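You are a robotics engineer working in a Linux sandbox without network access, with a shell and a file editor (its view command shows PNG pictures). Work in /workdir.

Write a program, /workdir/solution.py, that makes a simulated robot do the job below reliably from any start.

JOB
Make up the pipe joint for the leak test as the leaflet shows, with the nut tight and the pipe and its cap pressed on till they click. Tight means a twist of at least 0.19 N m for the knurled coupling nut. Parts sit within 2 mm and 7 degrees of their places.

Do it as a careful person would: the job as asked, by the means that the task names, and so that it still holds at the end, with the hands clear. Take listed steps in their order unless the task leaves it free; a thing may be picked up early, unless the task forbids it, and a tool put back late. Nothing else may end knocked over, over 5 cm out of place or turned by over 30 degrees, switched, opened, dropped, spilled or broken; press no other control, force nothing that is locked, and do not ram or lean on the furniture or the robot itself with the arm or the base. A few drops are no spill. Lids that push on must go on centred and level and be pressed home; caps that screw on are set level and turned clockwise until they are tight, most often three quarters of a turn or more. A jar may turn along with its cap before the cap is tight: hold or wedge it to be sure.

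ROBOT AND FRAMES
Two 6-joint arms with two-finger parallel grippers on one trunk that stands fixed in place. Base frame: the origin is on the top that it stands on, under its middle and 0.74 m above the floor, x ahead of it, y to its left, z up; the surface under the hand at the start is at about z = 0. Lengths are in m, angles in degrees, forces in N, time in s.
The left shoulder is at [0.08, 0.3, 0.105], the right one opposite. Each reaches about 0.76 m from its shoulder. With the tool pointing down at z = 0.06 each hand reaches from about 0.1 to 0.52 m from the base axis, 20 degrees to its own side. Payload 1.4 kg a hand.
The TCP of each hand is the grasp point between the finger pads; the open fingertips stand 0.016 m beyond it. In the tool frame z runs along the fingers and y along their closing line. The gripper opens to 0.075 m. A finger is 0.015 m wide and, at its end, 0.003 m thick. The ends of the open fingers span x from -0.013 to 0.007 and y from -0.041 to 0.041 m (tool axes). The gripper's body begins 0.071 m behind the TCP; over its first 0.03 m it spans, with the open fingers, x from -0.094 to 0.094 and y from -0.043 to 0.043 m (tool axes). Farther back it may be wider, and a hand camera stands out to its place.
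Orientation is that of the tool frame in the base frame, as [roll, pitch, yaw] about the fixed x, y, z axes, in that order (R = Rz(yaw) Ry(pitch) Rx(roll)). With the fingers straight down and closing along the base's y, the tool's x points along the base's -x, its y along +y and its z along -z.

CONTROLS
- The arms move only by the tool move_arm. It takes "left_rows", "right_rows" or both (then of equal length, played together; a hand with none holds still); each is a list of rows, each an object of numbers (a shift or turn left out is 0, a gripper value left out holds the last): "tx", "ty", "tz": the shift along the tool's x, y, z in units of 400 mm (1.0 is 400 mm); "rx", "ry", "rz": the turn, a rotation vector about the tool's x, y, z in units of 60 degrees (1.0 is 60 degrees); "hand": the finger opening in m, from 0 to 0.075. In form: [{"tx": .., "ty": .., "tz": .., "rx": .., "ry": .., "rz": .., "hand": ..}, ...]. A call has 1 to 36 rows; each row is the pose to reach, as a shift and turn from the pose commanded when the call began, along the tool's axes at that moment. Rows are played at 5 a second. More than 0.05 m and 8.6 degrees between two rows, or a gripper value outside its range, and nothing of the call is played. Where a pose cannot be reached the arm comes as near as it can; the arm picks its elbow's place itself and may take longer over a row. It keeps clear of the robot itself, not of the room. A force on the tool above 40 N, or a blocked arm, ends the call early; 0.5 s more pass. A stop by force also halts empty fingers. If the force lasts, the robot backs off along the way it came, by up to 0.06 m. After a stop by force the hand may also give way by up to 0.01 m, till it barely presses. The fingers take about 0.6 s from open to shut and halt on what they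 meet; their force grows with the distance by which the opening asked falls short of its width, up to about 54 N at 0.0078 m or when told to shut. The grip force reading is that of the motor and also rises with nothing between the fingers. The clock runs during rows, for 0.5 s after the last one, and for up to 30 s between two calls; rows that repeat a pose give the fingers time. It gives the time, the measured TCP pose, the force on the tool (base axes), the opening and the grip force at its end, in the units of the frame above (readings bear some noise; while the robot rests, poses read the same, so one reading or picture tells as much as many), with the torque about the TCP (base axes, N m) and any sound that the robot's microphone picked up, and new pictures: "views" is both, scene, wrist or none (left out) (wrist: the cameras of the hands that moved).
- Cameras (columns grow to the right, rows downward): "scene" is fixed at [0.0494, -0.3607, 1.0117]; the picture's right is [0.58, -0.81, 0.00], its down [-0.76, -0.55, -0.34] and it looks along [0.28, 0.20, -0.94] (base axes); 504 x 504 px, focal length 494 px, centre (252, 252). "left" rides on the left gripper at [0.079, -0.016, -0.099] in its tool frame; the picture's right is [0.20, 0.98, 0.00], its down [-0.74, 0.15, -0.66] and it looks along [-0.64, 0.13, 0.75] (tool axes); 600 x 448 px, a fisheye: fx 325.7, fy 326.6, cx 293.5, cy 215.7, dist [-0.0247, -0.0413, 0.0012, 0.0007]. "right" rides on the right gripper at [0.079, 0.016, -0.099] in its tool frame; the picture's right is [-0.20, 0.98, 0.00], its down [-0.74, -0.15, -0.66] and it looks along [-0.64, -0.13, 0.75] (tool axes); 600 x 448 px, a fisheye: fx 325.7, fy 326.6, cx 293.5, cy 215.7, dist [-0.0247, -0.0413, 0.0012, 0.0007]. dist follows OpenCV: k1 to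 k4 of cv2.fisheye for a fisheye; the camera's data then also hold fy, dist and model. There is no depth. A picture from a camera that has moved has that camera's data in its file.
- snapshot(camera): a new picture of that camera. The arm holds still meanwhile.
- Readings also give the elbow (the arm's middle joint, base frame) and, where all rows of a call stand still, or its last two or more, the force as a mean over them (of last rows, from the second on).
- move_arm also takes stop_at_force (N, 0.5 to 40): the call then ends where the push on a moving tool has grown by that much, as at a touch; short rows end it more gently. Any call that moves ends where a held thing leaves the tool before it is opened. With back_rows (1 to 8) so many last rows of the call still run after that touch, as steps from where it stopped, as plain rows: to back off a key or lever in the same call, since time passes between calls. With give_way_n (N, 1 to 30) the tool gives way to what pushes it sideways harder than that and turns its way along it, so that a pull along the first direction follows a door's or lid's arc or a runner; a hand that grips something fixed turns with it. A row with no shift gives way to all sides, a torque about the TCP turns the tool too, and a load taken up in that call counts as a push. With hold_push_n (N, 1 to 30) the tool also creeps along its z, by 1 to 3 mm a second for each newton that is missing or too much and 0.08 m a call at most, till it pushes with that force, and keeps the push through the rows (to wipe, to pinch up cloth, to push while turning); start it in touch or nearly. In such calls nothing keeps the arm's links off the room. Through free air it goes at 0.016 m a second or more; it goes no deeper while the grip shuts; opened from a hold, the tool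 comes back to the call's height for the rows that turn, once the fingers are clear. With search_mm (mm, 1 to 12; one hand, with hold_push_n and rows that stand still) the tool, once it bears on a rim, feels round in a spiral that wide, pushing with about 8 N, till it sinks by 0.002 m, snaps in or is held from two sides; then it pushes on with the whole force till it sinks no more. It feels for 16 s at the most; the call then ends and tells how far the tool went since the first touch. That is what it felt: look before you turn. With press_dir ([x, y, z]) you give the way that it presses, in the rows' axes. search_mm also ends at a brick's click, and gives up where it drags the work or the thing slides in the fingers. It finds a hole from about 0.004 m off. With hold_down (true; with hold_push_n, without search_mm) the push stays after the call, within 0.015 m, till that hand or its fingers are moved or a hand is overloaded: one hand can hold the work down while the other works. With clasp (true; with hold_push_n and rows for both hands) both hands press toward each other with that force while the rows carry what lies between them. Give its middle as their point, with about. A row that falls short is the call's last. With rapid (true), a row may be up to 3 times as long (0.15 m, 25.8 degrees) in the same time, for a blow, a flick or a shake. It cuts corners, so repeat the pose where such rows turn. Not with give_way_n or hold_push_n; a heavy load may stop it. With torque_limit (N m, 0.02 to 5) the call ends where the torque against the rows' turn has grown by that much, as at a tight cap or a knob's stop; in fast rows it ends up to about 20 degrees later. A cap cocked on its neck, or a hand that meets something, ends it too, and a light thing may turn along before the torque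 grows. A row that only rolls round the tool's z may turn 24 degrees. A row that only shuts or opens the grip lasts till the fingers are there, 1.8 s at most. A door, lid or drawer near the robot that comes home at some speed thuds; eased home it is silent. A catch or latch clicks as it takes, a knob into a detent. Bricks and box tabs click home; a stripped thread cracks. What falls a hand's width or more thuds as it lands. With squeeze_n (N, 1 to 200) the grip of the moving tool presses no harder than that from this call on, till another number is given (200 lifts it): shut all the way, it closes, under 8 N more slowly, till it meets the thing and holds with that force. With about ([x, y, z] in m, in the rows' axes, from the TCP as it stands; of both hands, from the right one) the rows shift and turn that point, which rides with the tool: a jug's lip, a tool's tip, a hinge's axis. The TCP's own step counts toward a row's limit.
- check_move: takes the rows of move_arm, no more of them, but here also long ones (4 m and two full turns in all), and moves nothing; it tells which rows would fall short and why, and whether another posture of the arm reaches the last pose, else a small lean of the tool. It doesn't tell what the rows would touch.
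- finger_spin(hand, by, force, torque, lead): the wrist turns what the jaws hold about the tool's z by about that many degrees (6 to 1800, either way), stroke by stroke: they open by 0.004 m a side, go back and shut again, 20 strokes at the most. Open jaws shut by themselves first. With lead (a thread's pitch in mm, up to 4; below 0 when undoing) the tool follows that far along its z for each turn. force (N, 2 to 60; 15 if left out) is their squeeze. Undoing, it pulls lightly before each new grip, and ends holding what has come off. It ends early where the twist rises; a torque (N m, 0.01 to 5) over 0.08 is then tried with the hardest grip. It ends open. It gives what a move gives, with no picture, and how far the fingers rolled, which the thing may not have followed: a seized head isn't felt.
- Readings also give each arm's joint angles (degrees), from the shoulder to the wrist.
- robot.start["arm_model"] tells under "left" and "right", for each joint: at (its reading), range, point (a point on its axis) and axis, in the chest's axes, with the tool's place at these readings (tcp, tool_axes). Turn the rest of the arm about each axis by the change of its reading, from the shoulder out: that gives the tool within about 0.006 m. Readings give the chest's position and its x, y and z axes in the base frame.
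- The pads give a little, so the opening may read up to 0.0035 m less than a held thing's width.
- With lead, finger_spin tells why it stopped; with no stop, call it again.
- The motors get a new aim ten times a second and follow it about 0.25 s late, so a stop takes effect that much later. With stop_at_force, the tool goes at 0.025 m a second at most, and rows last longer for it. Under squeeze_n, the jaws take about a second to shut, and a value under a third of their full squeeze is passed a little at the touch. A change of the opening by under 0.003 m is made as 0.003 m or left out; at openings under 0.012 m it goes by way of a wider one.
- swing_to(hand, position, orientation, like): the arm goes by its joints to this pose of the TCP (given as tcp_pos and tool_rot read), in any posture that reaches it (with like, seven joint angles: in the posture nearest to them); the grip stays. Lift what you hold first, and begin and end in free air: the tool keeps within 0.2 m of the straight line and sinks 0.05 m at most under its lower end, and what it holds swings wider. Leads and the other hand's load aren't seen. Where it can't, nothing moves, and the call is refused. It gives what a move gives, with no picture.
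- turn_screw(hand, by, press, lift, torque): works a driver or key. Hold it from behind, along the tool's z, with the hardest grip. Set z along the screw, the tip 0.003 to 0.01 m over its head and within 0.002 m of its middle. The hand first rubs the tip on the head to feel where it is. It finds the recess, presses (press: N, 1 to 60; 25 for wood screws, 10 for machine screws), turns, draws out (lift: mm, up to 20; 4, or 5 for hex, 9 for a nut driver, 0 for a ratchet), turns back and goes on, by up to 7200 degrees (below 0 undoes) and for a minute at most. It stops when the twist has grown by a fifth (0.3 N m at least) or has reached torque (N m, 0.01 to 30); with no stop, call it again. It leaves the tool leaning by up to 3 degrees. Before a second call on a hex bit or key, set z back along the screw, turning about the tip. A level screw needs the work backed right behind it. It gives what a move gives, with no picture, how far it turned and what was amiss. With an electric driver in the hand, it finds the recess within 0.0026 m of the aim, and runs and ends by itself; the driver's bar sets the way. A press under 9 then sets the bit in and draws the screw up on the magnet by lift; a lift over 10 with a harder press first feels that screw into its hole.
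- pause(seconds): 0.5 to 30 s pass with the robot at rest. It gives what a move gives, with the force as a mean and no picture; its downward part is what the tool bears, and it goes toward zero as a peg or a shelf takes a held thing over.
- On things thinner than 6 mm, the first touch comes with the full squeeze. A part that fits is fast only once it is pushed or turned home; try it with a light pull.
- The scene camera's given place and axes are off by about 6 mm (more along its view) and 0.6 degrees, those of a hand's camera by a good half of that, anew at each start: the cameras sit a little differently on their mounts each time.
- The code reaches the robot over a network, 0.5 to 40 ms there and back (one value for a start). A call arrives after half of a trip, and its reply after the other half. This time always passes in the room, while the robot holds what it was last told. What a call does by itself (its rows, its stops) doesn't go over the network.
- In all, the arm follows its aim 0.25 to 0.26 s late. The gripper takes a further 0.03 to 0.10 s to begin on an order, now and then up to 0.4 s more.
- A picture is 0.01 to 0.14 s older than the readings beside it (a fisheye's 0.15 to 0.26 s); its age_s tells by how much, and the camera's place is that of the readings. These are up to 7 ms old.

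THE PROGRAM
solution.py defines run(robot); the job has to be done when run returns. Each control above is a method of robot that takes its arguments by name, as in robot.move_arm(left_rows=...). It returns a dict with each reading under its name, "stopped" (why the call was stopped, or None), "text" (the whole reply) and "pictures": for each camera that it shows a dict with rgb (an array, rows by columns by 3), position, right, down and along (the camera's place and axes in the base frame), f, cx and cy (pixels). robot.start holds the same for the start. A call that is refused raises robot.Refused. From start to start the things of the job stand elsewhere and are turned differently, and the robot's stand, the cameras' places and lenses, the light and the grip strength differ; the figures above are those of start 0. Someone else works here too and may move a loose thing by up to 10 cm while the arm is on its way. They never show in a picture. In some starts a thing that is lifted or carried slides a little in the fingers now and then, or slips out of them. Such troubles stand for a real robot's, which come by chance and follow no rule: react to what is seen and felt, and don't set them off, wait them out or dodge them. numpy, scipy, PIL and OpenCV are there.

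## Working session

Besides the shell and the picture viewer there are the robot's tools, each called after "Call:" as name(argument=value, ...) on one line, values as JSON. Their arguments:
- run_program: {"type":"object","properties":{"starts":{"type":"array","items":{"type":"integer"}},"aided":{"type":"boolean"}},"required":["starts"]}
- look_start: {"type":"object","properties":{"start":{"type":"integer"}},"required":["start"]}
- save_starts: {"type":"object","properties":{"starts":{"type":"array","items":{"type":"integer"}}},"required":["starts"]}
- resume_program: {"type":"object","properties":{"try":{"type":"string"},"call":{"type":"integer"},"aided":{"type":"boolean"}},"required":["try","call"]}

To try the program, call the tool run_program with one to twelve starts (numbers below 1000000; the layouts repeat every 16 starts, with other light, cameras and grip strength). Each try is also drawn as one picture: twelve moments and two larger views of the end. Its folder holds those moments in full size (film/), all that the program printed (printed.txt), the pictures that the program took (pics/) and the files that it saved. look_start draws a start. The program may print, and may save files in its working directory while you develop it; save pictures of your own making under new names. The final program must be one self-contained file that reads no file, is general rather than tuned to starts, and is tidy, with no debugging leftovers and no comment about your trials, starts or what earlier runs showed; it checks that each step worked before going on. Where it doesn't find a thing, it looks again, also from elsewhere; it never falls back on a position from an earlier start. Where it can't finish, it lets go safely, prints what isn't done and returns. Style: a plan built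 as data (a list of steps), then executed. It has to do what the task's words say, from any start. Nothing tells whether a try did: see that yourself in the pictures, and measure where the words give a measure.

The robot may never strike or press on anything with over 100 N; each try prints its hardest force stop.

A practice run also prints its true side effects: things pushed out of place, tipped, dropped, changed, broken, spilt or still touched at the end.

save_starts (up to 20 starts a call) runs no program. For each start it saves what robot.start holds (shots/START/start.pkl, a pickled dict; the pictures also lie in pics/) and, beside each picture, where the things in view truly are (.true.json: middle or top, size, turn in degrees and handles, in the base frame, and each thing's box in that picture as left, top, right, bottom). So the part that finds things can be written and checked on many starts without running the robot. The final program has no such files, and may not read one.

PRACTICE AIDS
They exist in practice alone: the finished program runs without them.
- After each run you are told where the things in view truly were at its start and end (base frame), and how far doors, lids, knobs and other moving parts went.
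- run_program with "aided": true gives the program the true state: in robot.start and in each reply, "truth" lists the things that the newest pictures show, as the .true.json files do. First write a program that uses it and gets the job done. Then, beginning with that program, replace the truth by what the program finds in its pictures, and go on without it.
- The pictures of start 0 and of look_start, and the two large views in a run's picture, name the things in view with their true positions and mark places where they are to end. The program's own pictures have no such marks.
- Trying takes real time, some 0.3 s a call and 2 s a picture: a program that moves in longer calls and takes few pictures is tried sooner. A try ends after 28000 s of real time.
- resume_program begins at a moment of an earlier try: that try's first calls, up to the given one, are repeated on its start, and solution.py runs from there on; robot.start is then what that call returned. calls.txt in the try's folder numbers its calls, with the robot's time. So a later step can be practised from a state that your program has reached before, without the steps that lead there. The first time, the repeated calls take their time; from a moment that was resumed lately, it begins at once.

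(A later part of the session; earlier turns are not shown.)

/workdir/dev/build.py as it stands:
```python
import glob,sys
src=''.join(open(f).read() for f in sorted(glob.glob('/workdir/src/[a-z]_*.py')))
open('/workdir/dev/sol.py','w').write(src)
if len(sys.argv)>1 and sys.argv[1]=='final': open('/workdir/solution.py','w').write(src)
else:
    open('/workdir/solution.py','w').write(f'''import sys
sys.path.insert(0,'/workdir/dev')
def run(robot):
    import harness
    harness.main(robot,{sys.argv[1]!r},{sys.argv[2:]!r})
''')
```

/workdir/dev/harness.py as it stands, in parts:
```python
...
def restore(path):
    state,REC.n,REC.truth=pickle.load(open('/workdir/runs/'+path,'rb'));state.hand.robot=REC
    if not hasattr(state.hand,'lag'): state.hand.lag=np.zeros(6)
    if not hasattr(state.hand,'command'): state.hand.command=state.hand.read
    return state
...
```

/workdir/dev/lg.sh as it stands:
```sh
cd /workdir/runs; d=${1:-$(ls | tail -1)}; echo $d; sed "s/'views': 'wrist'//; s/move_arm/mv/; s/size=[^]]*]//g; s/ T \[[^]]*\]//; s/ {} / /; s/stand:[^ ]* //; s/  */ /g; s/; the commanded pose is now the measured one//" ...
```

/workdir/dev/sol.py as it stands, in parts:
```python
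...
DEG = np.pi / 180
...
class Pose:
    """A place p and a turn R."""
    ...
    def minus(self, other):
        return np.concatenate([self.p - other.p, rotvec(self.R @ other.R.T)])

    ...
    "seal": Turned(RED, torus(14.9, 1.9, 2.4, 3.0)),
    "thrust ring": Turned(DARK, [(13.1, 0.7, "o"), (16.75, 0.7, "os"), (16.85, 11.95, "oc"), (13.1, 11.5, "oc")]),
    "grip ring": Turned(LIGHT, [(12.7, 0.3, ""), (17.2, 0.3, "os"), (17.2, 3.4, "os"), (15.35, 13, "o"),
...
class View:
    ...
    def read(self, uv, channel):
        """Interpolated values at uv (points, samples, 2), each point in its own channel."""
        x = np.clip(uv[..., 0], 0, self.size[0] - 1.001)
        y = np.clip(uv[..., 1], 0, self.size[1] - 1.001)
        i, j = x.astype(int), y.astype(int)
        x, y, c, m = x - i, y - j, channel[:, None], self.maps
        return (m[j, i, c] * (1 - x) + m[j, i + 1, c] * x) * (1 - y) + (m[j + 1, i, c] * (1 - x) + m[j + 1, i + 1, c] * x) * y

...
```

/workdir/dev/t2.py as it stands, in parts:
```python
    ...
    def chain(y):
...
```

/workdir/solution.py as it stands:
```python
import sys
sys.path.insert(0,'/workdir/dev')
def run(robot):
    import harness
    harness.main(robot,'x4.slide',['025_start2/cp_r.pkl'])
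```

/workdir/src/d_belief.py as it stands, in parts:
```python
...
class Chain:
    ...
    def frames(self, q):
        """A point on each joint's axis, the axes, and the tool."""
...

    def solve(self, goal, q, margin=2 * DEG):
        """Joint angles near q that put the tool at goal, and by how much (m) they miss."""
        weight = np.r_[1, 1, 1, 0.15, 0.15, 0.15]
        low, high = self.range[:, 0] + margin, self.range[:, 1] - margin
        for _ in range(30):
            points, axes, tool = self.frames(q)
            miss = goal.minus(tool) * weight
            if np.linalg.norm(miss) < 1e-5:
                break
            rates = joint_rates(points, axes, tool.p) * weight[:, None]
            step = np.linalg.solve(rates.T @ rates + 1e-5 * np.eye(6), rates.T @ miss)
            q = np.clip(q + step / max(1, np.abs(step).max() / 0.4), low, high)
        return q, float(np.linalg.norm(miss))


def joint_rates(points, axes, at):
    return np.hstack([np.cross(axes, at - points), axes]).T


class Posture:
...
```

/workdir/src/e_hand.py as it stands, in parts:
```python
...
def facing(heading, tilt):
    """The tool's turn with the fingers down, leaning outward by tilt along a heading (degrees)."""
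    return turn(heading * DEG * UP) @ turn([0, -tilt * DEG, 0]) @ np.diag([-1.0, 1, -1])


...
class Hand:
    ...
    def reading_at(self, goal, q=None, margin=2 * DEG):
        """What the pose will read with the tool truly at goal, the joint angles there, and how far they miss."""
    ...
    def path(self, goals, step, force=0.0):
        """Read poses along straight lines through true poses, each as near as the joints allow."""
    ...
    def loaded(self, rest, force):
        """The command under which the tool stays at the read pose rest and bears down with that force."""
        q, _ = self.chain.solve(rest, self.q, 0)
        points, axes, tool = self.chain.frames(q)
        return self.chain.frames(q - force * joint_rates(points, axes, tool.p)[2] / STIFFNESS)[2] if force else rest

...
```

```bash
cd /workdir/dev; sh lg.sh | sed 's/ look.*HELD//' | tr '\n' ' ' | sed 's/#/\n#/g; s/thrust ring//; s/\[0.034, 0.034, 0.005\]//g' | cut -c1-250
```

```text
028_start2 
#67 mv 9 t 193.2 [0.3654, -0.2021, 0.1809] F [0.9, 0.5, -0.1] o 0.0321 53.8    loc [-0.81 0.16 14.36] tilt 1.7 foot [ 0.07 0.18 124.07] T(367 -200 z164 t3 y-143)  SEAL [0.368, -0.199, 0.161] 3 [0.158, 0.165]  
#68 mv 11 t 196.9 [0.3649, -0.2026, 0.1804] F [0.3, -0.1, 2.1] o 0.0321 54.0   thrust ring loc [-0.91 0.15 14.13] tilt 1.1 foot [ 0.13 -0.37 124.15] T(367 -200 z164 t2 y-143) force 3  SEAL [0.368, -0.199, 0.161] 2 [0.158, 0.165]  
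#69 mv 11 t 200.5 [0.3644, -0.2022, 0.1799] F [1.0, 0.1, 4.9] o 0.0321 53.9   thrust ring loc [-0.92 0.17 14.06] tilt 0.4 foot [ 0.01 -0.44 123.8 ] T(367 -201 z164 t2 y-143) force 6  SEAL [0.368, -0.199, 0.161] 3 [0.158, 0.165]  
#70 mv 11 t 204.1 [0.3641, -0.203, 0.1796] F [-0.4, 0.0, 7.5] o 0.0321 53.8   thrust ring loc [-0.93 0.14 14. ] tilt 0.7 foot [ -0.07 -0.86 124.1 ] T(367 -201 z164 t2 y-143) force 9  SEAL [0.368, -0.199, 0.161] 2 [0.158, 0.164]  
#71 mv 11 t 207.7 [0.3637, -0.203, 0.1791] F [-0.7, -0.5, 9.5] o 0.0321 53.8   thrust ring loc [-0.94 0.17 13.97] tilt 0.4 foot [ -0.26 -0.94 123.94] T(367 -201 z163 t2 y-143) force 12  SEAL [0.368, -0.199, 0.161] 2 [0.158, 0.164]  
#72 mv 11 t 211.3 [0.3635, -0.2034, 0.1783] F [0.3, -0.7, 14.3] o 0.0321 53.6   thrust ring loc [-0.94 0.15 14. ] tilt 0.5 foot [ -0.51 -1.19 123.2 ] T(366 -201 z163 t1 y-143) force 15  SEAL [0.368, -0.2, 0.161] 1 [0.158, 0.164]  
#73 mv 11 t 214.9 [0.3634, -0.2042, 0.1776] F [0.8, -0.3, 15.9] o 0.0321 54.3   thrust ring loc [-0.94 0.14 14. ] tilt 0.8 foot [ -0.5 -1.49 122.83] T(366 -202 z163 t1 y-143) force 18  SEAL [0.368, -0.2, 0.161] 0 [0.158, 0.163]  
#74 mv 11 t 218.6 [0.3623, -0.2043, 0.1728] F [0.4, 0.7, 17.9] o 0.0321 53.6   thrust ring loc [-0.96 -0.04 13.93] tilt 4.2 foot [ -0.91 -1.39 118.55] T(365 -202 z157 t5 y-144) force 21  SEAL [0.367, -0.2, 0.156] 5 [0.152, 0.16]  
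#75 mv 13 t 222.9 [0.3636, -0.2033, 0.1716] F [-0.1, 0.1, 21.2] o 0.032 52.7   thrust ring loc [-1.04 0.07 13.61] tilt 3.4 foot [ -0.48 -0.37 117.81] T(366 -201 z157 t4 y-145) force 24  SEAL [0.367, -0.2, 0.156] 4 [0.152, 0.16]  
#76 mv 13 t 227.0 [0.3654, -0.2025, 0.1696] F [-1.8, -0.2, 22.6] o 0.032 52.1   thrust ring loc [-1.06 -0.11 13.56] tilt 2.8 foot [ 0.34 -0.55 116.88] T(366 -201 z157 t3 y-145) force 27  SEAL [0.367, -0.2, 0.155] 3 [0.152, 0.159]  
#77 mv 24 t 233.2 [0.3655, -0.2027, 0.1692] F [-4.9, -0.4, -2.6] o 0.032 52.1   thrust ring loc [-0.85 -0.1 14.17] tilt 3.9 foot [ 0.14 -0.41 112.42] T(367 -200 z153 t1 y-146) force 0  SEAL [0.367, -0.2, 0.146] 1 [0.143, 0.149]  
#78 mv 13 t 237.4 [0.3679, -0.2013, 0.166] F [-3.6, -0.7, -0.5] o 0.032 51.9   thrust ring loc [-0.76 -0.41 14.48] tilt 6.3 foot [ 1.26 -0.23 108.23] T(368 -200 z148 t4 y-145) force 3  SEAL [0.367, -0.2, 0.146] 1 [0.143, 0.149]  
#79 mv 19 t 242.6 [0.3991, -0.1994, 0.1721] F [-15.2, -7.2, 2.8] o 0.0318 52.2   thrust ring loc [-0.77 -0.41 14.48] tilt 9.8 foot [ 33.27 1.62 115.11] T(399 -200 z155 t6 y-146) force 3  SEAL [0.398, -0.2, 0.155] 7 [0.15, 0.159]  
#80 mv 28 t 249.8 [0.3656, -0.202, 0.1623] F [0.9, 1.0, 1.0] o 0.0318 51.9   thrust ring loc [-1. -0.26 13.73] tilt 2.9 foot [ 0.55 -0.35 106.2 ] T(367 -200 z146 t3 y-146) force 6  SEAL [0.367, -0.2, 0.144] 2 [0.14, 0.147]  
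#81 mv 12 t 254.0 [0.3666, -0.2016, 0.1615] F [0.4, -0.3, 4.3] o 0.0318 51.9   thrust ring loc [-1. -0.36 13.72] tilt 0.7 foot [ 1.12 -0.8 105.45] T(367 -200 z146 t0 y-146) force 6  SEAL [0.367, -0.2, 0.143] 0 [0.141, 0.146]  
#82 mv 11 t 257.5 [0.3665, -0.2007, 0.1609] F [-1.3, 0.0, 7.7] o 0.0318 52.1   thrust ring loc [-0.99 -0.39 13.74] tilt 0.4 foot [ 0.7 -0.33 104.98] T(367 -200 z146 t0 y-146) force 9  SEAL [0.367, -0.2, 0.143] 0 [0.141, 0.146]  
#83 mv 9 t 260.8 [0.3664, -0.2006, 0.1606] F [-0.6, -0.7, 7.5] o 0.0318 52.0   thrust ring loc [-1.02 -0.29 13.71] tilt 0.8 foot [ 0.74 -0.26 104.94] T(367 -200 z145 t1 y-146) force 9  SEAL [0.367, -0.2, 0.143] 1 [0.14, 0.146]  
#84 mv 11 t 264.3 [0.3669, -0.2008, 0.1588] F [0.5, 0.1, 11.3] o 0.0318 51.7   thrust ring loc [-1.07 -0.21 13.54] tilt 0.8 foot [ 0.8 -0.28 103.13] T(368 -200 z143 t1 y-146) force 12  SEAL [0.367, -0.2, 0.141] 1 [0.138, 0.144]  
#85 mv 9 t 267.5 [0.3666, -0.2008, 0.1571] F [1.2, -0.1, 10.7] o 0.0318 51.8   thrust ring loc [-1.06 -0.21 13.58] tilt 0.6 foot [ 0.58 -0.31 101.19] T(368 -200 z141 t1 y-146) force 12  SEAL [0.367, -0.2, 0.139] 1 [0.136, 0.142]  
#86 mv 11 t 271.2 [0.3671, -0.2012, 0.15] F [1.3, 0.0, 10.9] o 0.0318 52.0   thrust ring loc [-1.06 -0.28 13.54] tilt 1.1 foot [ 0.76 -0.52 94.3 ] T(368 -200 z135 t1 y-146) force 15  SEAL [0.367, -0.2, 0.133] 1 [0.13, 0.135]  
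#87 mv 11 t 274.8 [0.3669, -0.2017, 0.1429] F [-0.5, -0.4, 9.7] o 0.0318 51.7   thrust ring loc [-1.06 -0.23 13.52] tilt 1.1 foot [ 0.69 -0.7 87.1 ] T(368 -200 z127 t1 y-146) force 15  SEAL [0.367, -0.2, 0.125] 1 [0.122, 0.128]  
#88 mv 13 t 278.9 [0.367, -0.2017, 0.1308] F [0.2, 0.1, 9.4] o 0.0318 52.4   thrust ring loc [-1.04 -0.21 13.58] tilt 1.4 foot [ 0.78 -0.47 74.88] T(368 -200 z115 t2 y-146) force 18  SEAL [0.367, -0.2, 0.113] 2 [0.11, 0.116]  
```

```bash
cd /workdir; python - <<'E'
p='src/d_belief.py';s=open(p).read()
a=s.index('    def solve(');b=s.index('def joint_rates')
s=s[:a]+'''    def solve(self, goal, q, margin=2 * DEG):
        """Joint angles near q that put the tool at goal, and by how much (m) they miss; the turn gives way first."""
        weight = np.r_[1, 1, 1, 0.02, 0.02, 0.02]
        low, high = self.range[:, 0] + margin, self.range[:, 1] - margin
        for _ in range(30):
            points, axes, tool = self.frames(q)
            miss = goal.minus(tool)
            rates, free = joint_rates(points, axes, tool.p) * weight[:, None], np.ones(6, bool)
            for _ in range(2):
                used = rates * free
                step = np.linalg.solve(used.T @ used + 1e-6 * np.eye(6), used.T @ (weight * miss))
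                free &= ~((q <= low) & (step < 0) | (q >= high) & (step > 0))
            before, q = q, np.clip(q + step / max(1, np.abs(step).max() / 0.3), low, high)
            if np.abs(q - before).max() < 2e-5:
                break
        return q, float(np.linalg.norm(miss * [1, 1, 1, 0.15, 0.15, 0.15]))


'''+s[b:]
open(p,'w').write(s)
E
cd dev; python build.py j.go 2 5 022_start2/cp_1.pkl; cat > /tmp/q.py <<'E'
import sys;sys.path.insert(0,'/workdir/dev')
import harness as H,time
from harness import *
class R: n=0;truth={}
H.REC=R
job=restore('025_start2/cp_r.pkl');hand=job.hand
print(np.degrees(hand.chain.range).round(),np.degrees(hand.q))
for z in (0.165,0.185):
  for tilt in (0,5,10,15,20,25):
    g=Pose([0.367,-0.2,z],facing(18,tilt))
    t=time.time();r,q,miss=hand.reading_at(g);dt=time.time()-t
    l=hand.loaded(r,28);q2,m2=hand.chain.solve(l,q)
    print(z,tilt,'miss %.1f'%(miss*1e3),hand.chain.frames(q)[2].minus(r)*U,np.degrees(q).round(1),'loaded',np.degrees(q2).round(1),'%.1f'%(m2*1e3),l.minus(r)*U,'%.3f'%dt)
E
python /tmp/q.py
```

```text
[[-148.  173.]
 [ -88.  118.]
 [   2.  175.]
 [ -88.   88.]
 [   2.  178.]
 [-118.  118.]] [16.6  8.3 81.6 75.7 86.6 -3.1]
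0.165 0 miss 7.4 [-0.03 -0.01 -0.07  0.86 -2.7  -0.11] [17.8 20.5 71.5 86.  87.7 -2.9] loaded [17.8 28.2 73.6 81.2 88.4 -3.3] 0.0 [ 16.52   2.89 -53.54  -1.34   1.86   0.26] 0.004
0.165 5 miss 0.0 [ 0.  0.  0. -0.  0.  0.] [17.7 18.3 74.2 83.3 87.5 -3. ] loaded [17.7 24.4 78.6 79.1 88.3 -3.3] 0.0 [  4.99  -1.03 -51.95  -2.67   5.77   0.27] 0.003
0.165 10 miss 0.0 [ 0.  0.  0. -0.  0.  0.] [17.6 13.3 80.4 77.1 87.5 -3. ] loaded [17.6 19.4 85.2 76.3 88.3 -3.2] 0.0 [-11.02  -6.12 -51.4   -3.86   9.48   0.19] 0.004
0.165 15 miss 0.0 [ 0.  0.  0. -0.  0. -0.] [17.6  8.5 86.3 70.9 87.4 -3. ] loaded [17.6 14.6 91.7 73.6 88.2 -3.2] 0.0 [-27.35 -11.27 -52.6   -5.05  13.2    0.11] 0.003
0.165 20 miss 0.0 [-0. -0. -0.  0. -0. -0.] [17.6  3.7 92.2 64.8 87.4 -2.9] loaded [17.6  9.8 98.  70.9 88.2 -3.1] 0.0 [-43.74 -16.41 -55.58  -6.21  16.91   0.04] 0.003
0.165 25 miss 0.0 [-0. -0. -0.  0. -0. -0.] [17.6 -0.9 97.9 58.6 87.4 -2.9] loaded [ 17.6   5.2 104.2  68.1  88.2  -3.1] 0.0 [-59.89 -21.46 -60.33  -7.35  20.56  -0.04] 0.003
0.185 0 miss 17.9 [-0.05 -0.01 -0.17  2.1  -6.51 -0.24] [17.8 17.6 70.3 86.  87.9 -2.9] loaded [17.8 25.3 72.6 84.  88.5 -3.1] 0.0 [  7.87   0.44 -51.61  -0.95   0.92   0.06] 0.003
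0.185 5 miss 4.9 [-0.01 -0.   -0.05  0.58 -1.79 -0.08] [17.7 17.6 70.3 86.  87.6 -3. ] loaded [17.7 25.3 72.6 84.  88.3 -3.3] 0.0 [  7.96   0.07 -51.49  -2.58   5.63   0.24] 0.003
0.185 10 miss 0.0 [ 0.  0.  0. -0.  0.  0.] [17.6 14.4 74.3 82.  87.5 -3. ] loaded [17.6 20.5 79.1 81.3 88.3 -3.3] 0.0 [ -6.87  -4.79 -51.06  -3.83   9.39   0.19] 0.003
0.185 15 miss 0.0 [ 0.  0.  0. -0.  0. -0.] [17.6  9.4 80.6 75.7 87.4 -3. ] loaded [17.6 15.5 85.9 78.4 88.2 -3.2] 0.0 [-23.12  -9.92 -52.34  -5.02  13.12   0.11] 0.003
0.185 20 miss 0.0 [-0. -0. -0.  0. -0. -0.] [17.6  4.5 86.7 69.5 87.4 -3. ] loaded [17.6 10.7 92.4 75.6 88.2 -3.1] 0.0 [-39.42 -15.03 -55.39  -6.18  16.83   0.04] 0.003
0.185 25 miss 0.0 [-0. -0. -0.  0. -0. -0.] [17.6 -0.2 92.6 63.2 87.4 -2.9] loaded [17.6  5.9 98.8 72.7 88.2 -3.1] 0.0 [-55.5  -20.04 -60.23  -7.32  20.5   -0.04] 0.003
```

```bash
cd /workdir; ls; wc -l src/*.py; cat src/a_head.py src/b_shapes.py
```

```text
dev
pics
runs
shots
solution.py
src
start0
   97 src/a_head.py
  231 src/b_shapes.py
  269 src/c_vision.py
  204 src/d_belief.py
  145 src/e_hand.py
  136 src/f_scene.py
  303 src/g_job.py
 1385 total
import cv2
import numpy as np
from scipy import ndimage
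from scipy.spatial.transform import Rotation

MM = 0.001
DEG = np.pi / 180
UP = np.array([0.0, 0.0, 1.0])


# ---------------------------------------------------------------- geometry

def unit(v):
    v = np.asarray(v, float)
    return v / np.maximum(np.linalg.norm(v, axis=-1, keepdims=True), 1e-12)


def turn(vector):
    return cv2.Rodrigues(np.array(vector, float))[0]


def rotvec(R):
    sine = np.array([R[2, 1] - R[1, 2], R[0, 2] - R[2, 0], R[1, 0] - R[0, 1]]) / 2
    size, cosine = np.linalg.norm(sine), (np.trace(R) - 1) / 2
    if cosine < -0.99:
        return Rotation.from_matrix(R).as_rotvec()
    return sine * np.arctan2(size, cosine) / max(size, 1e-12)


def angle_between(a, b):
    return float(np.degrees(np.arccos(np.clip(unit(a) @ unit(b), -1, 1))))


def aligning(a, b):
    """The shortest turn that takes direction a to direction b."""
    return turn(unit(np.cross(a, b)) * np.radians(angle_between(a, b)))


class Pose:
    """A place p and a turn R."""

    def __init__(self, p=(0, 0, 0), R=None):
        self.p = np.array(p, float)
        self.R = np.eye(3) if R is None else np.array(R, float)

    def __matmul__(self, other):
        return Pose(self.R @ other.p + self.p, self.R @ other.R)

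    def __call__(self, points):
        return np.asarray(points, float) @ self.R.T + self.p

    def inv(self):
        return Pose(-self.R.T @ self.p, self.R.T)

    def moved(self, step):
        """Shifted by step[:3] and turned about its own origin by step[3:], in the outer axes."""
        return Pose(self.p + step[:3], turn(step[3:]) @ self.R)

    def shifted(self, shift):
        return Pose(self.p + shift, self.R)

    def minus(self, other):
        return np.concatenate([self.p - other.p, rotvec(self.R @ other.R.T)])

    @property
    def axis(self):
        return self.R[:, 2]


def hinge(point, vector):
    """A turn by a rotation vector about a point."""
    R = turn(vector)
    return Pose(point - R @ point, R)


def lever(arm):
    """Takes a small shift and turn of one point to those of a point that lies arm away on the same body."""
    x, y, z = arm
    matrix = np.eye(6)
    matrix[:3, 3:] = [[0, z, -y], [-z, 0, x], [y, -x, 0]]
    return matrix


def twice(R):
    matrix = np.zeros((6, 6))
    matrix[:3, :3] = matrix[3:, 3:] = R
    return matrix


def circle(radius, height, count):
    phi = np.linspace(0, 2 * np.pi, count, endpoint=False)
    return np.c_[radius * np.cos(phi), radius * np.sin(phi), np.full(count, height)]


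def spread(across, up, tilt, yaw=0.001):
    """Standard deviations, given in mm and degrees, for the six ways that a thing may lie off."""
    return np.r_[np.array([across, across, up]) * MM, np.array([tilt, tilt, yaw]) * DEG]


# ---------------------------------------------------------------- shapes

# Colour channels; each reads higher on its material than on what surrounds it.
LIGHT, DARK, RED, BLUE, BRASS = range(5)
CHANNELS = np.array([[0.30, 0.50, 0.20], [-0.30, -0.50, -0.20], [0.9, -0.6, -0.3],
                     [-0.7, 0.0, 0.7], [0.5, 0.3, -0.8]], np.float32)
GAMMAS = np.array([2.1, 2.1, 1.6, 1.6, 1.6], np.float32)
CONTRAST = np.array([0.03, 0.03, 0.05, 0.05, 0.04])
PLATE_CURVES = 1000
SIGHT = 0.5


class Edges:
    """Edge points, the way along each, the way into its stronger side, its channel and its curve."""
    FIELDS = ("point", "along", "inward", "channel", "curve", "tag")

    def __init__(self, *values):
        for name, value in zip(self.FIELDS, values):
            setattr(self, name, np.asarray(value))

    def __getitem__(self, keep):
        return Edges(*(getattr(self, name)[keep] for name in self.FIELDS))

    def __len__(self):
        return len(self.point)

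    @staticmethod
    def join(parts):
        return Edges(*(np.concatenate([getattr(e, name) for e in parts]) for name in Edges.FIELDS))

    def placed(self, pose):
        return Edges(pose(self.point), self.along @ pose.R.T, self.inward @ pose.R.T,
                     self.channel, self.curve, self.tag)


class Turned:
    """A solid of revolution about z, from a closed profile that runs up its outer wall.

    A corner is (radius, height, marks) in mm. Its marks say what to look for in a picture:
    o  its circle where that is an outline,     h  the same, as the lit rim of a dark hole,
    c  its circle where it is a crease,         s  the outline of the wall up to the next corner,
    b  its circle as the foot of a brass stud,  n  circle and wall are of brass.
    """

    def __init__(self, channel, corners):
        self.channel = channel
        self.marks = [c[2] for c in corners]
        self.set_profile(np.array([c[:2] for c in corners], float) * MM)

    def set_profile(self, rz):
        self.rz = rz
        self.run = unit(np.roll(rz, -1, 0) - rz)
        self.normal = np.c_[self.run[:, 1], -self.run[:, 0]]
        self.radius, self.height = rz[:, 0].max(), rz[:, 1].max()

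    def edges(self, eye, spacing):
        parts = []
        for i, marks in enumerate(self.marks):
            channel = BRASS if "n" in marks else self.channel
            if set(marks) & set("ohcb"):
                parts.append(self._circle(i, marks, channel, eye, spacing))
            if "s" in marks:
                parts += self._wall(i, channel, eye, spacing)
        found = Edges.join(parts)
        return found[~self.hides(found.point + 0.15 * MM * found.tag[:, 3:], eye)]

    def _circle(self, i, marks, channel, eye, spacing):
        r, z = self.rz[i]
        phi = np.linspace(0, 2 * np.pi, max(12, int(2 * np.pi * r / spacing)), endpoint=False)
        out = np.c_[np.cos(phi), np.sin(phi), 0 * phi]

        def spun(v):
            return v[0] * out + v[1] * UP

        point = spun((r, z))
        view = unit(eye - point)
        before, after = ((spun(self.normal[k]) * view).sum(1) for k in (i - 1, i))
        crease = (before > 0) & (after > 0)
        outline = before * after < 0
        after_is_lit = self.normal[i, 1] > self.normal[i - 1, 1]
        if "b" in marks:
            keep, use_after, channels = crease, crease, np.full(len(phi), BRASS)
        else:
            keep = (outline & bool(set(marks) & set("oh"))) | (crease & ("c" in marks))
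            use_after = np.where(crease, after_is_lit, after > 0)
            channels = np.where(crease | ("h" in marks), LIGHT, channel)
        inward = np.where(use_after[:, None], spun(self.run[i]), -spun(self.run[i - 1]))
        lift = spun(unit(self.normal[i] + self.normal[i - 1]))
        tag = np.c_[np.full(len(phi), i), 0 * phi, phi, lift]
        return Edges(point, np.cross(UP, out), inward, channels, 4 * i + crease, tag)[keep]

    def _wall(self, i, channel, eye, spacing):
        a, b = self.rz[i], self.rz[(i + 1) % len(self.rz)]
        nr, nz = self.normal[i]
        reach = nr * np.hypot(eye[0], eye[1])
        lean = nr * a[0] + nz * (a[1] - eye[2])
        if abs(lean) >= abs(reach):
            return []
        count = max(1, int(np.linalg.norm(b - a) / spacing))
        share = (np.arange(count) + 0.5) / count
        rz = a + share[:, None] * (b - a)
        parts = []
        for side in (0, 1):
            phi = np.arctan2(eye[1], eye[0]) + (2 * side - 1) * np.arccos(lean / reach)
            out = np.array([np.cos(phi), np.sin(phi), 0])
            one = np.ones((count, 1))
            normal = one * (nr * out + nz * UP)
            parts.append(Edges(rz[:, :1] * out + rz[:, 1:] * UP, one * (self.run[i, 0] * out + self.run[i, 1] * UP),
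                               -normal, np.full(count, channel), np.full(count, 4 * i + 2 + side),
                               np.c_[one * i, share, one * phi, normal]))
        return parts

    def hides(self, points, eye):
        """Which of the points have this solid between them and the eye."""
        d = eye - points
        hit = np.zeros(len(points), bool)
        dd, pd, pp = (d[:, :2] ** 2).sum(1), (points[:, :2] * d[:, :2]).sum(1), (points[:, :2] ** 2).sum(1)
        with np.errstate(divide="ignore", invalid="ignore"):
            for (r0, z0), (r1, z1) in zip(self.rz, np.roll(self.rz, -1, 0)):
                if abs(z1 - z0) < 1e-5:
                    s = (z0 - points[:, 2]) / d[:, 2]
                    r2 = pp + s * (2 * pd + s * dd)
                    hit |= (s > 0) & (s < 1) & (r2 >= min(r0, r1) ** 2) & (r2 <= max(r0, r1) ** 2)
                elif max(r0, r1) > 0:
                    k = (r1 - r0) / (z1 - z0)
                    e, f = r0 + k * (points[:, 2] - z0), k * d[:, 2]
                    a, b = dd - f * f, pd - e * f
                    root = np.sqrt(b * b - a * (pp - e * e))
                    for s in ((root - b) / a, (-root - b) / a):
                        z = points[:, 2] + s * d[:, 2]
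                        hit |= (s > 0) & (s < 1) & (z >= min(z0, z1)) & (z <= max(z0, z1))
        return hit


class Plate:
    """A flat box that lies on the table; sizes in mm."""

    def __init__(self, length, width, height, channel):
        self.half = np.array([length, width]) * MM / 2
        self.height, self.channel = height * MM, channel
        self.radius = float(np.linalg.norm(self.half))

    def edges(self, eye, spacing):
        parts = []
        for i, out in enumerate(np.array([[1.0, 0, 0], [0, 1, 0], [-1, 0, 0], [0, -1, 0]])):
            along = np.cross(UP, out)
            depth, span = self.half[i % 2], self.half[1 - i % 2] - 3 * MM
            s = np.linspace(-span, span, max(4, int(span / spacing)))[:, None]
            one = np.ones_like(s)
            facing = (eye @ out - depth) / np.linalg.norm(eye - depth * out)
            if not -0.02 < facing < 0.12:
                near = facing > 0
                line = (depth + (0 if near else 0.3 * MM)) * out + s * along + self.height * UP
                parts.append(Edges(line, one * along, -one * out, np.full(len(s), LIGHT if near else self.channel),
                                   np.full(len(s), PLATE_CURVES + i), np.c_[one * i, s, one * 0, one * out]))
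        return Edges.join(parts)

    def hides(self, points, eye):
        return np.zeros(len(points), bool)


class Stand:
    """The fitting on its plate."""

    def __init__(self, plate, fitting):
        self.plate, self.fitting = plate, fitting
        self.radius, self.height = plate.radius, fitting.height

    def edges(self, eye, spacing):
        plate = self.plate.edges(eye, spacing)
        return Edges.join([plate[~self.fitting.hides(plate.point, eye)], self.fitting.edges(eye, spacing)])

    def hides(self, points, eye):
        return self.fitting.hides(points, eye)


class Fingertips:
    """The outlines of the two wide open fingertips as the hand's own camera sees them; mm in the tool frame."""

    def __init__(self, *outlines):
        parts = []
        for n, corners in enumerate(np.array(o) * MM for o in outlines):
            for i, (a, b) in enumerate(zip(corners[:-1], corners[1:])):
                count = max(1, int(np.linalg.norm((b - a)[1:]) / MM))
                points = a + (np.arange(count)[:, None] + 0.5) / count * (b - a)
                along = np.tile(unit(b - a), (count, 1))
                parts.append(Edges(points, along, np.cross(points - MOUNT.p, along), np.full(count, DARK),
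                                   np.full(count, 10 * n + i), np.zeros((count, 6))))
        self.all = Edges.join(parts)
        self.radius = self.height = 0.04

    def edges(self, eye, spacing):
        return self.all

    def hides(self, points, eye):
        return np.zeros(len(points), bool)


def torus(middle, half_width, half_height, lift):
    a = np.linspace(0, 2 * np.pi, 16, endpoint=False) + np.pi / 16
    return [(middle + half_width * np.cos(t), lift + half_height * np.sin(t), "os") for t in a]


MOUNT = Pose(np.array([79.5, 16.3, -98.2]) * MM, turn([-0.5148, -0.6325, 1.6896]))
FINGER_HULLS = [np.array(h) * MM for h in (
    [(7, 0, 17), (7, 3, 17), (-3, 0, 19), (-13, 0, 14), (-33, 0, -12), (7, 9, -12), (7, 0, -12)],
    [(7, 0, -11), (7, 9, -11), (-33, 0, -11), (-48, 0, -35), (-48, 0, -70), (8, 0, -70), (8, 29, -65), (6, 29, -46)])]
LEFT_TIP = [(5.6, -43.67, 0.8), (5.6, -40.56, 18.5), (4.6, -37.92, 18.45), (-1.35, -37.5, 18.0),
            (-5.26, -37.5, 17.2), (-9.83, -37.5, 12.8)]
RIGHT_TIP = [(-11.4, 38.8, 23.9), (-1.4, 38.42, 22.5), (4.6, 38.07, 19.85), (5.6, 40.36, 18.8), (5.6, 43.88, -1.3)]
FITTING = Turned(DARK, [(0, 21, ""), (26, 21, ""), (26, 33, ""), (19.3, 33, "s"), (20.1, 68, ""), (21.6, 68, "s"),
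                        (21.1, 85, "oc"), (17.8, 84.4, "hc"), (17.5, 66, ""), (13, 66, ""), (13, 40, ""), (0, 40, "")])
SHAPES = {
    "fingertips": Fingertips(LEFT_TIP, RIGHT_TIP),
    "stand": Stand(Plate(127.6, 127.6, 21.7, LIGHT), FITTING),
    "fitting": FITTING,
    "board": Plate(168.9, 188.9, 7.6, DARK),
    "pipe": Turned(BLUE, [(10.5, 0.5, ""), (12.6, 0.5, "os"), (12.6, 119.9, "o"), (10.9, 120.3, "hc")]),
    "seal": Turned(RED, torus(14.9, 1.9, 2.4, 3.0)),
    "thrust ring": Turned(DARK, [(13.1, 0.7, "o"), (16.75, 0.7, "os"), (16.85, 11.95, "oc"), (13.1, 11.5, "oc")]),
    "grip ring": Turned(LIGHT, [(12.7, 0.3, ""), (17.2, 0.3, "os"), (17.2, 3.4, "os"), (15.35, 13, "o"),
                                (12.7, 13, "hc")]),
    "liner": Turned(BRASS, [(7.2, 0.7, ""), (9.5, 0.7, "os"), (9.85, 25, ""), (12.2, 25, "s"), (12.2, 27, "o"),
                            (7.2, 27.1, "hc")]),
    "nut": Turned(BLUE, [(21.5, 0.5, ""), (27, 0.5, "os"), (27.2, 33.6, "os"), (19.7, 42, "o"), (13.5, 42, "hc"),
                         (13.5, 38, ""), (21.5, 28, "")]),
    "cap": Turned(DARK, [(13, 0, ""), (19.3, 0, "os"), (19.45, 31.1, "oc"), (16.4, 33.9, "o"), (4.8, 34.2, "bns"),
                         (4.1, 45.4, "on"), (0, 45.4, ""), (0, 28, ""), (13, 28, "")]),
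}
```

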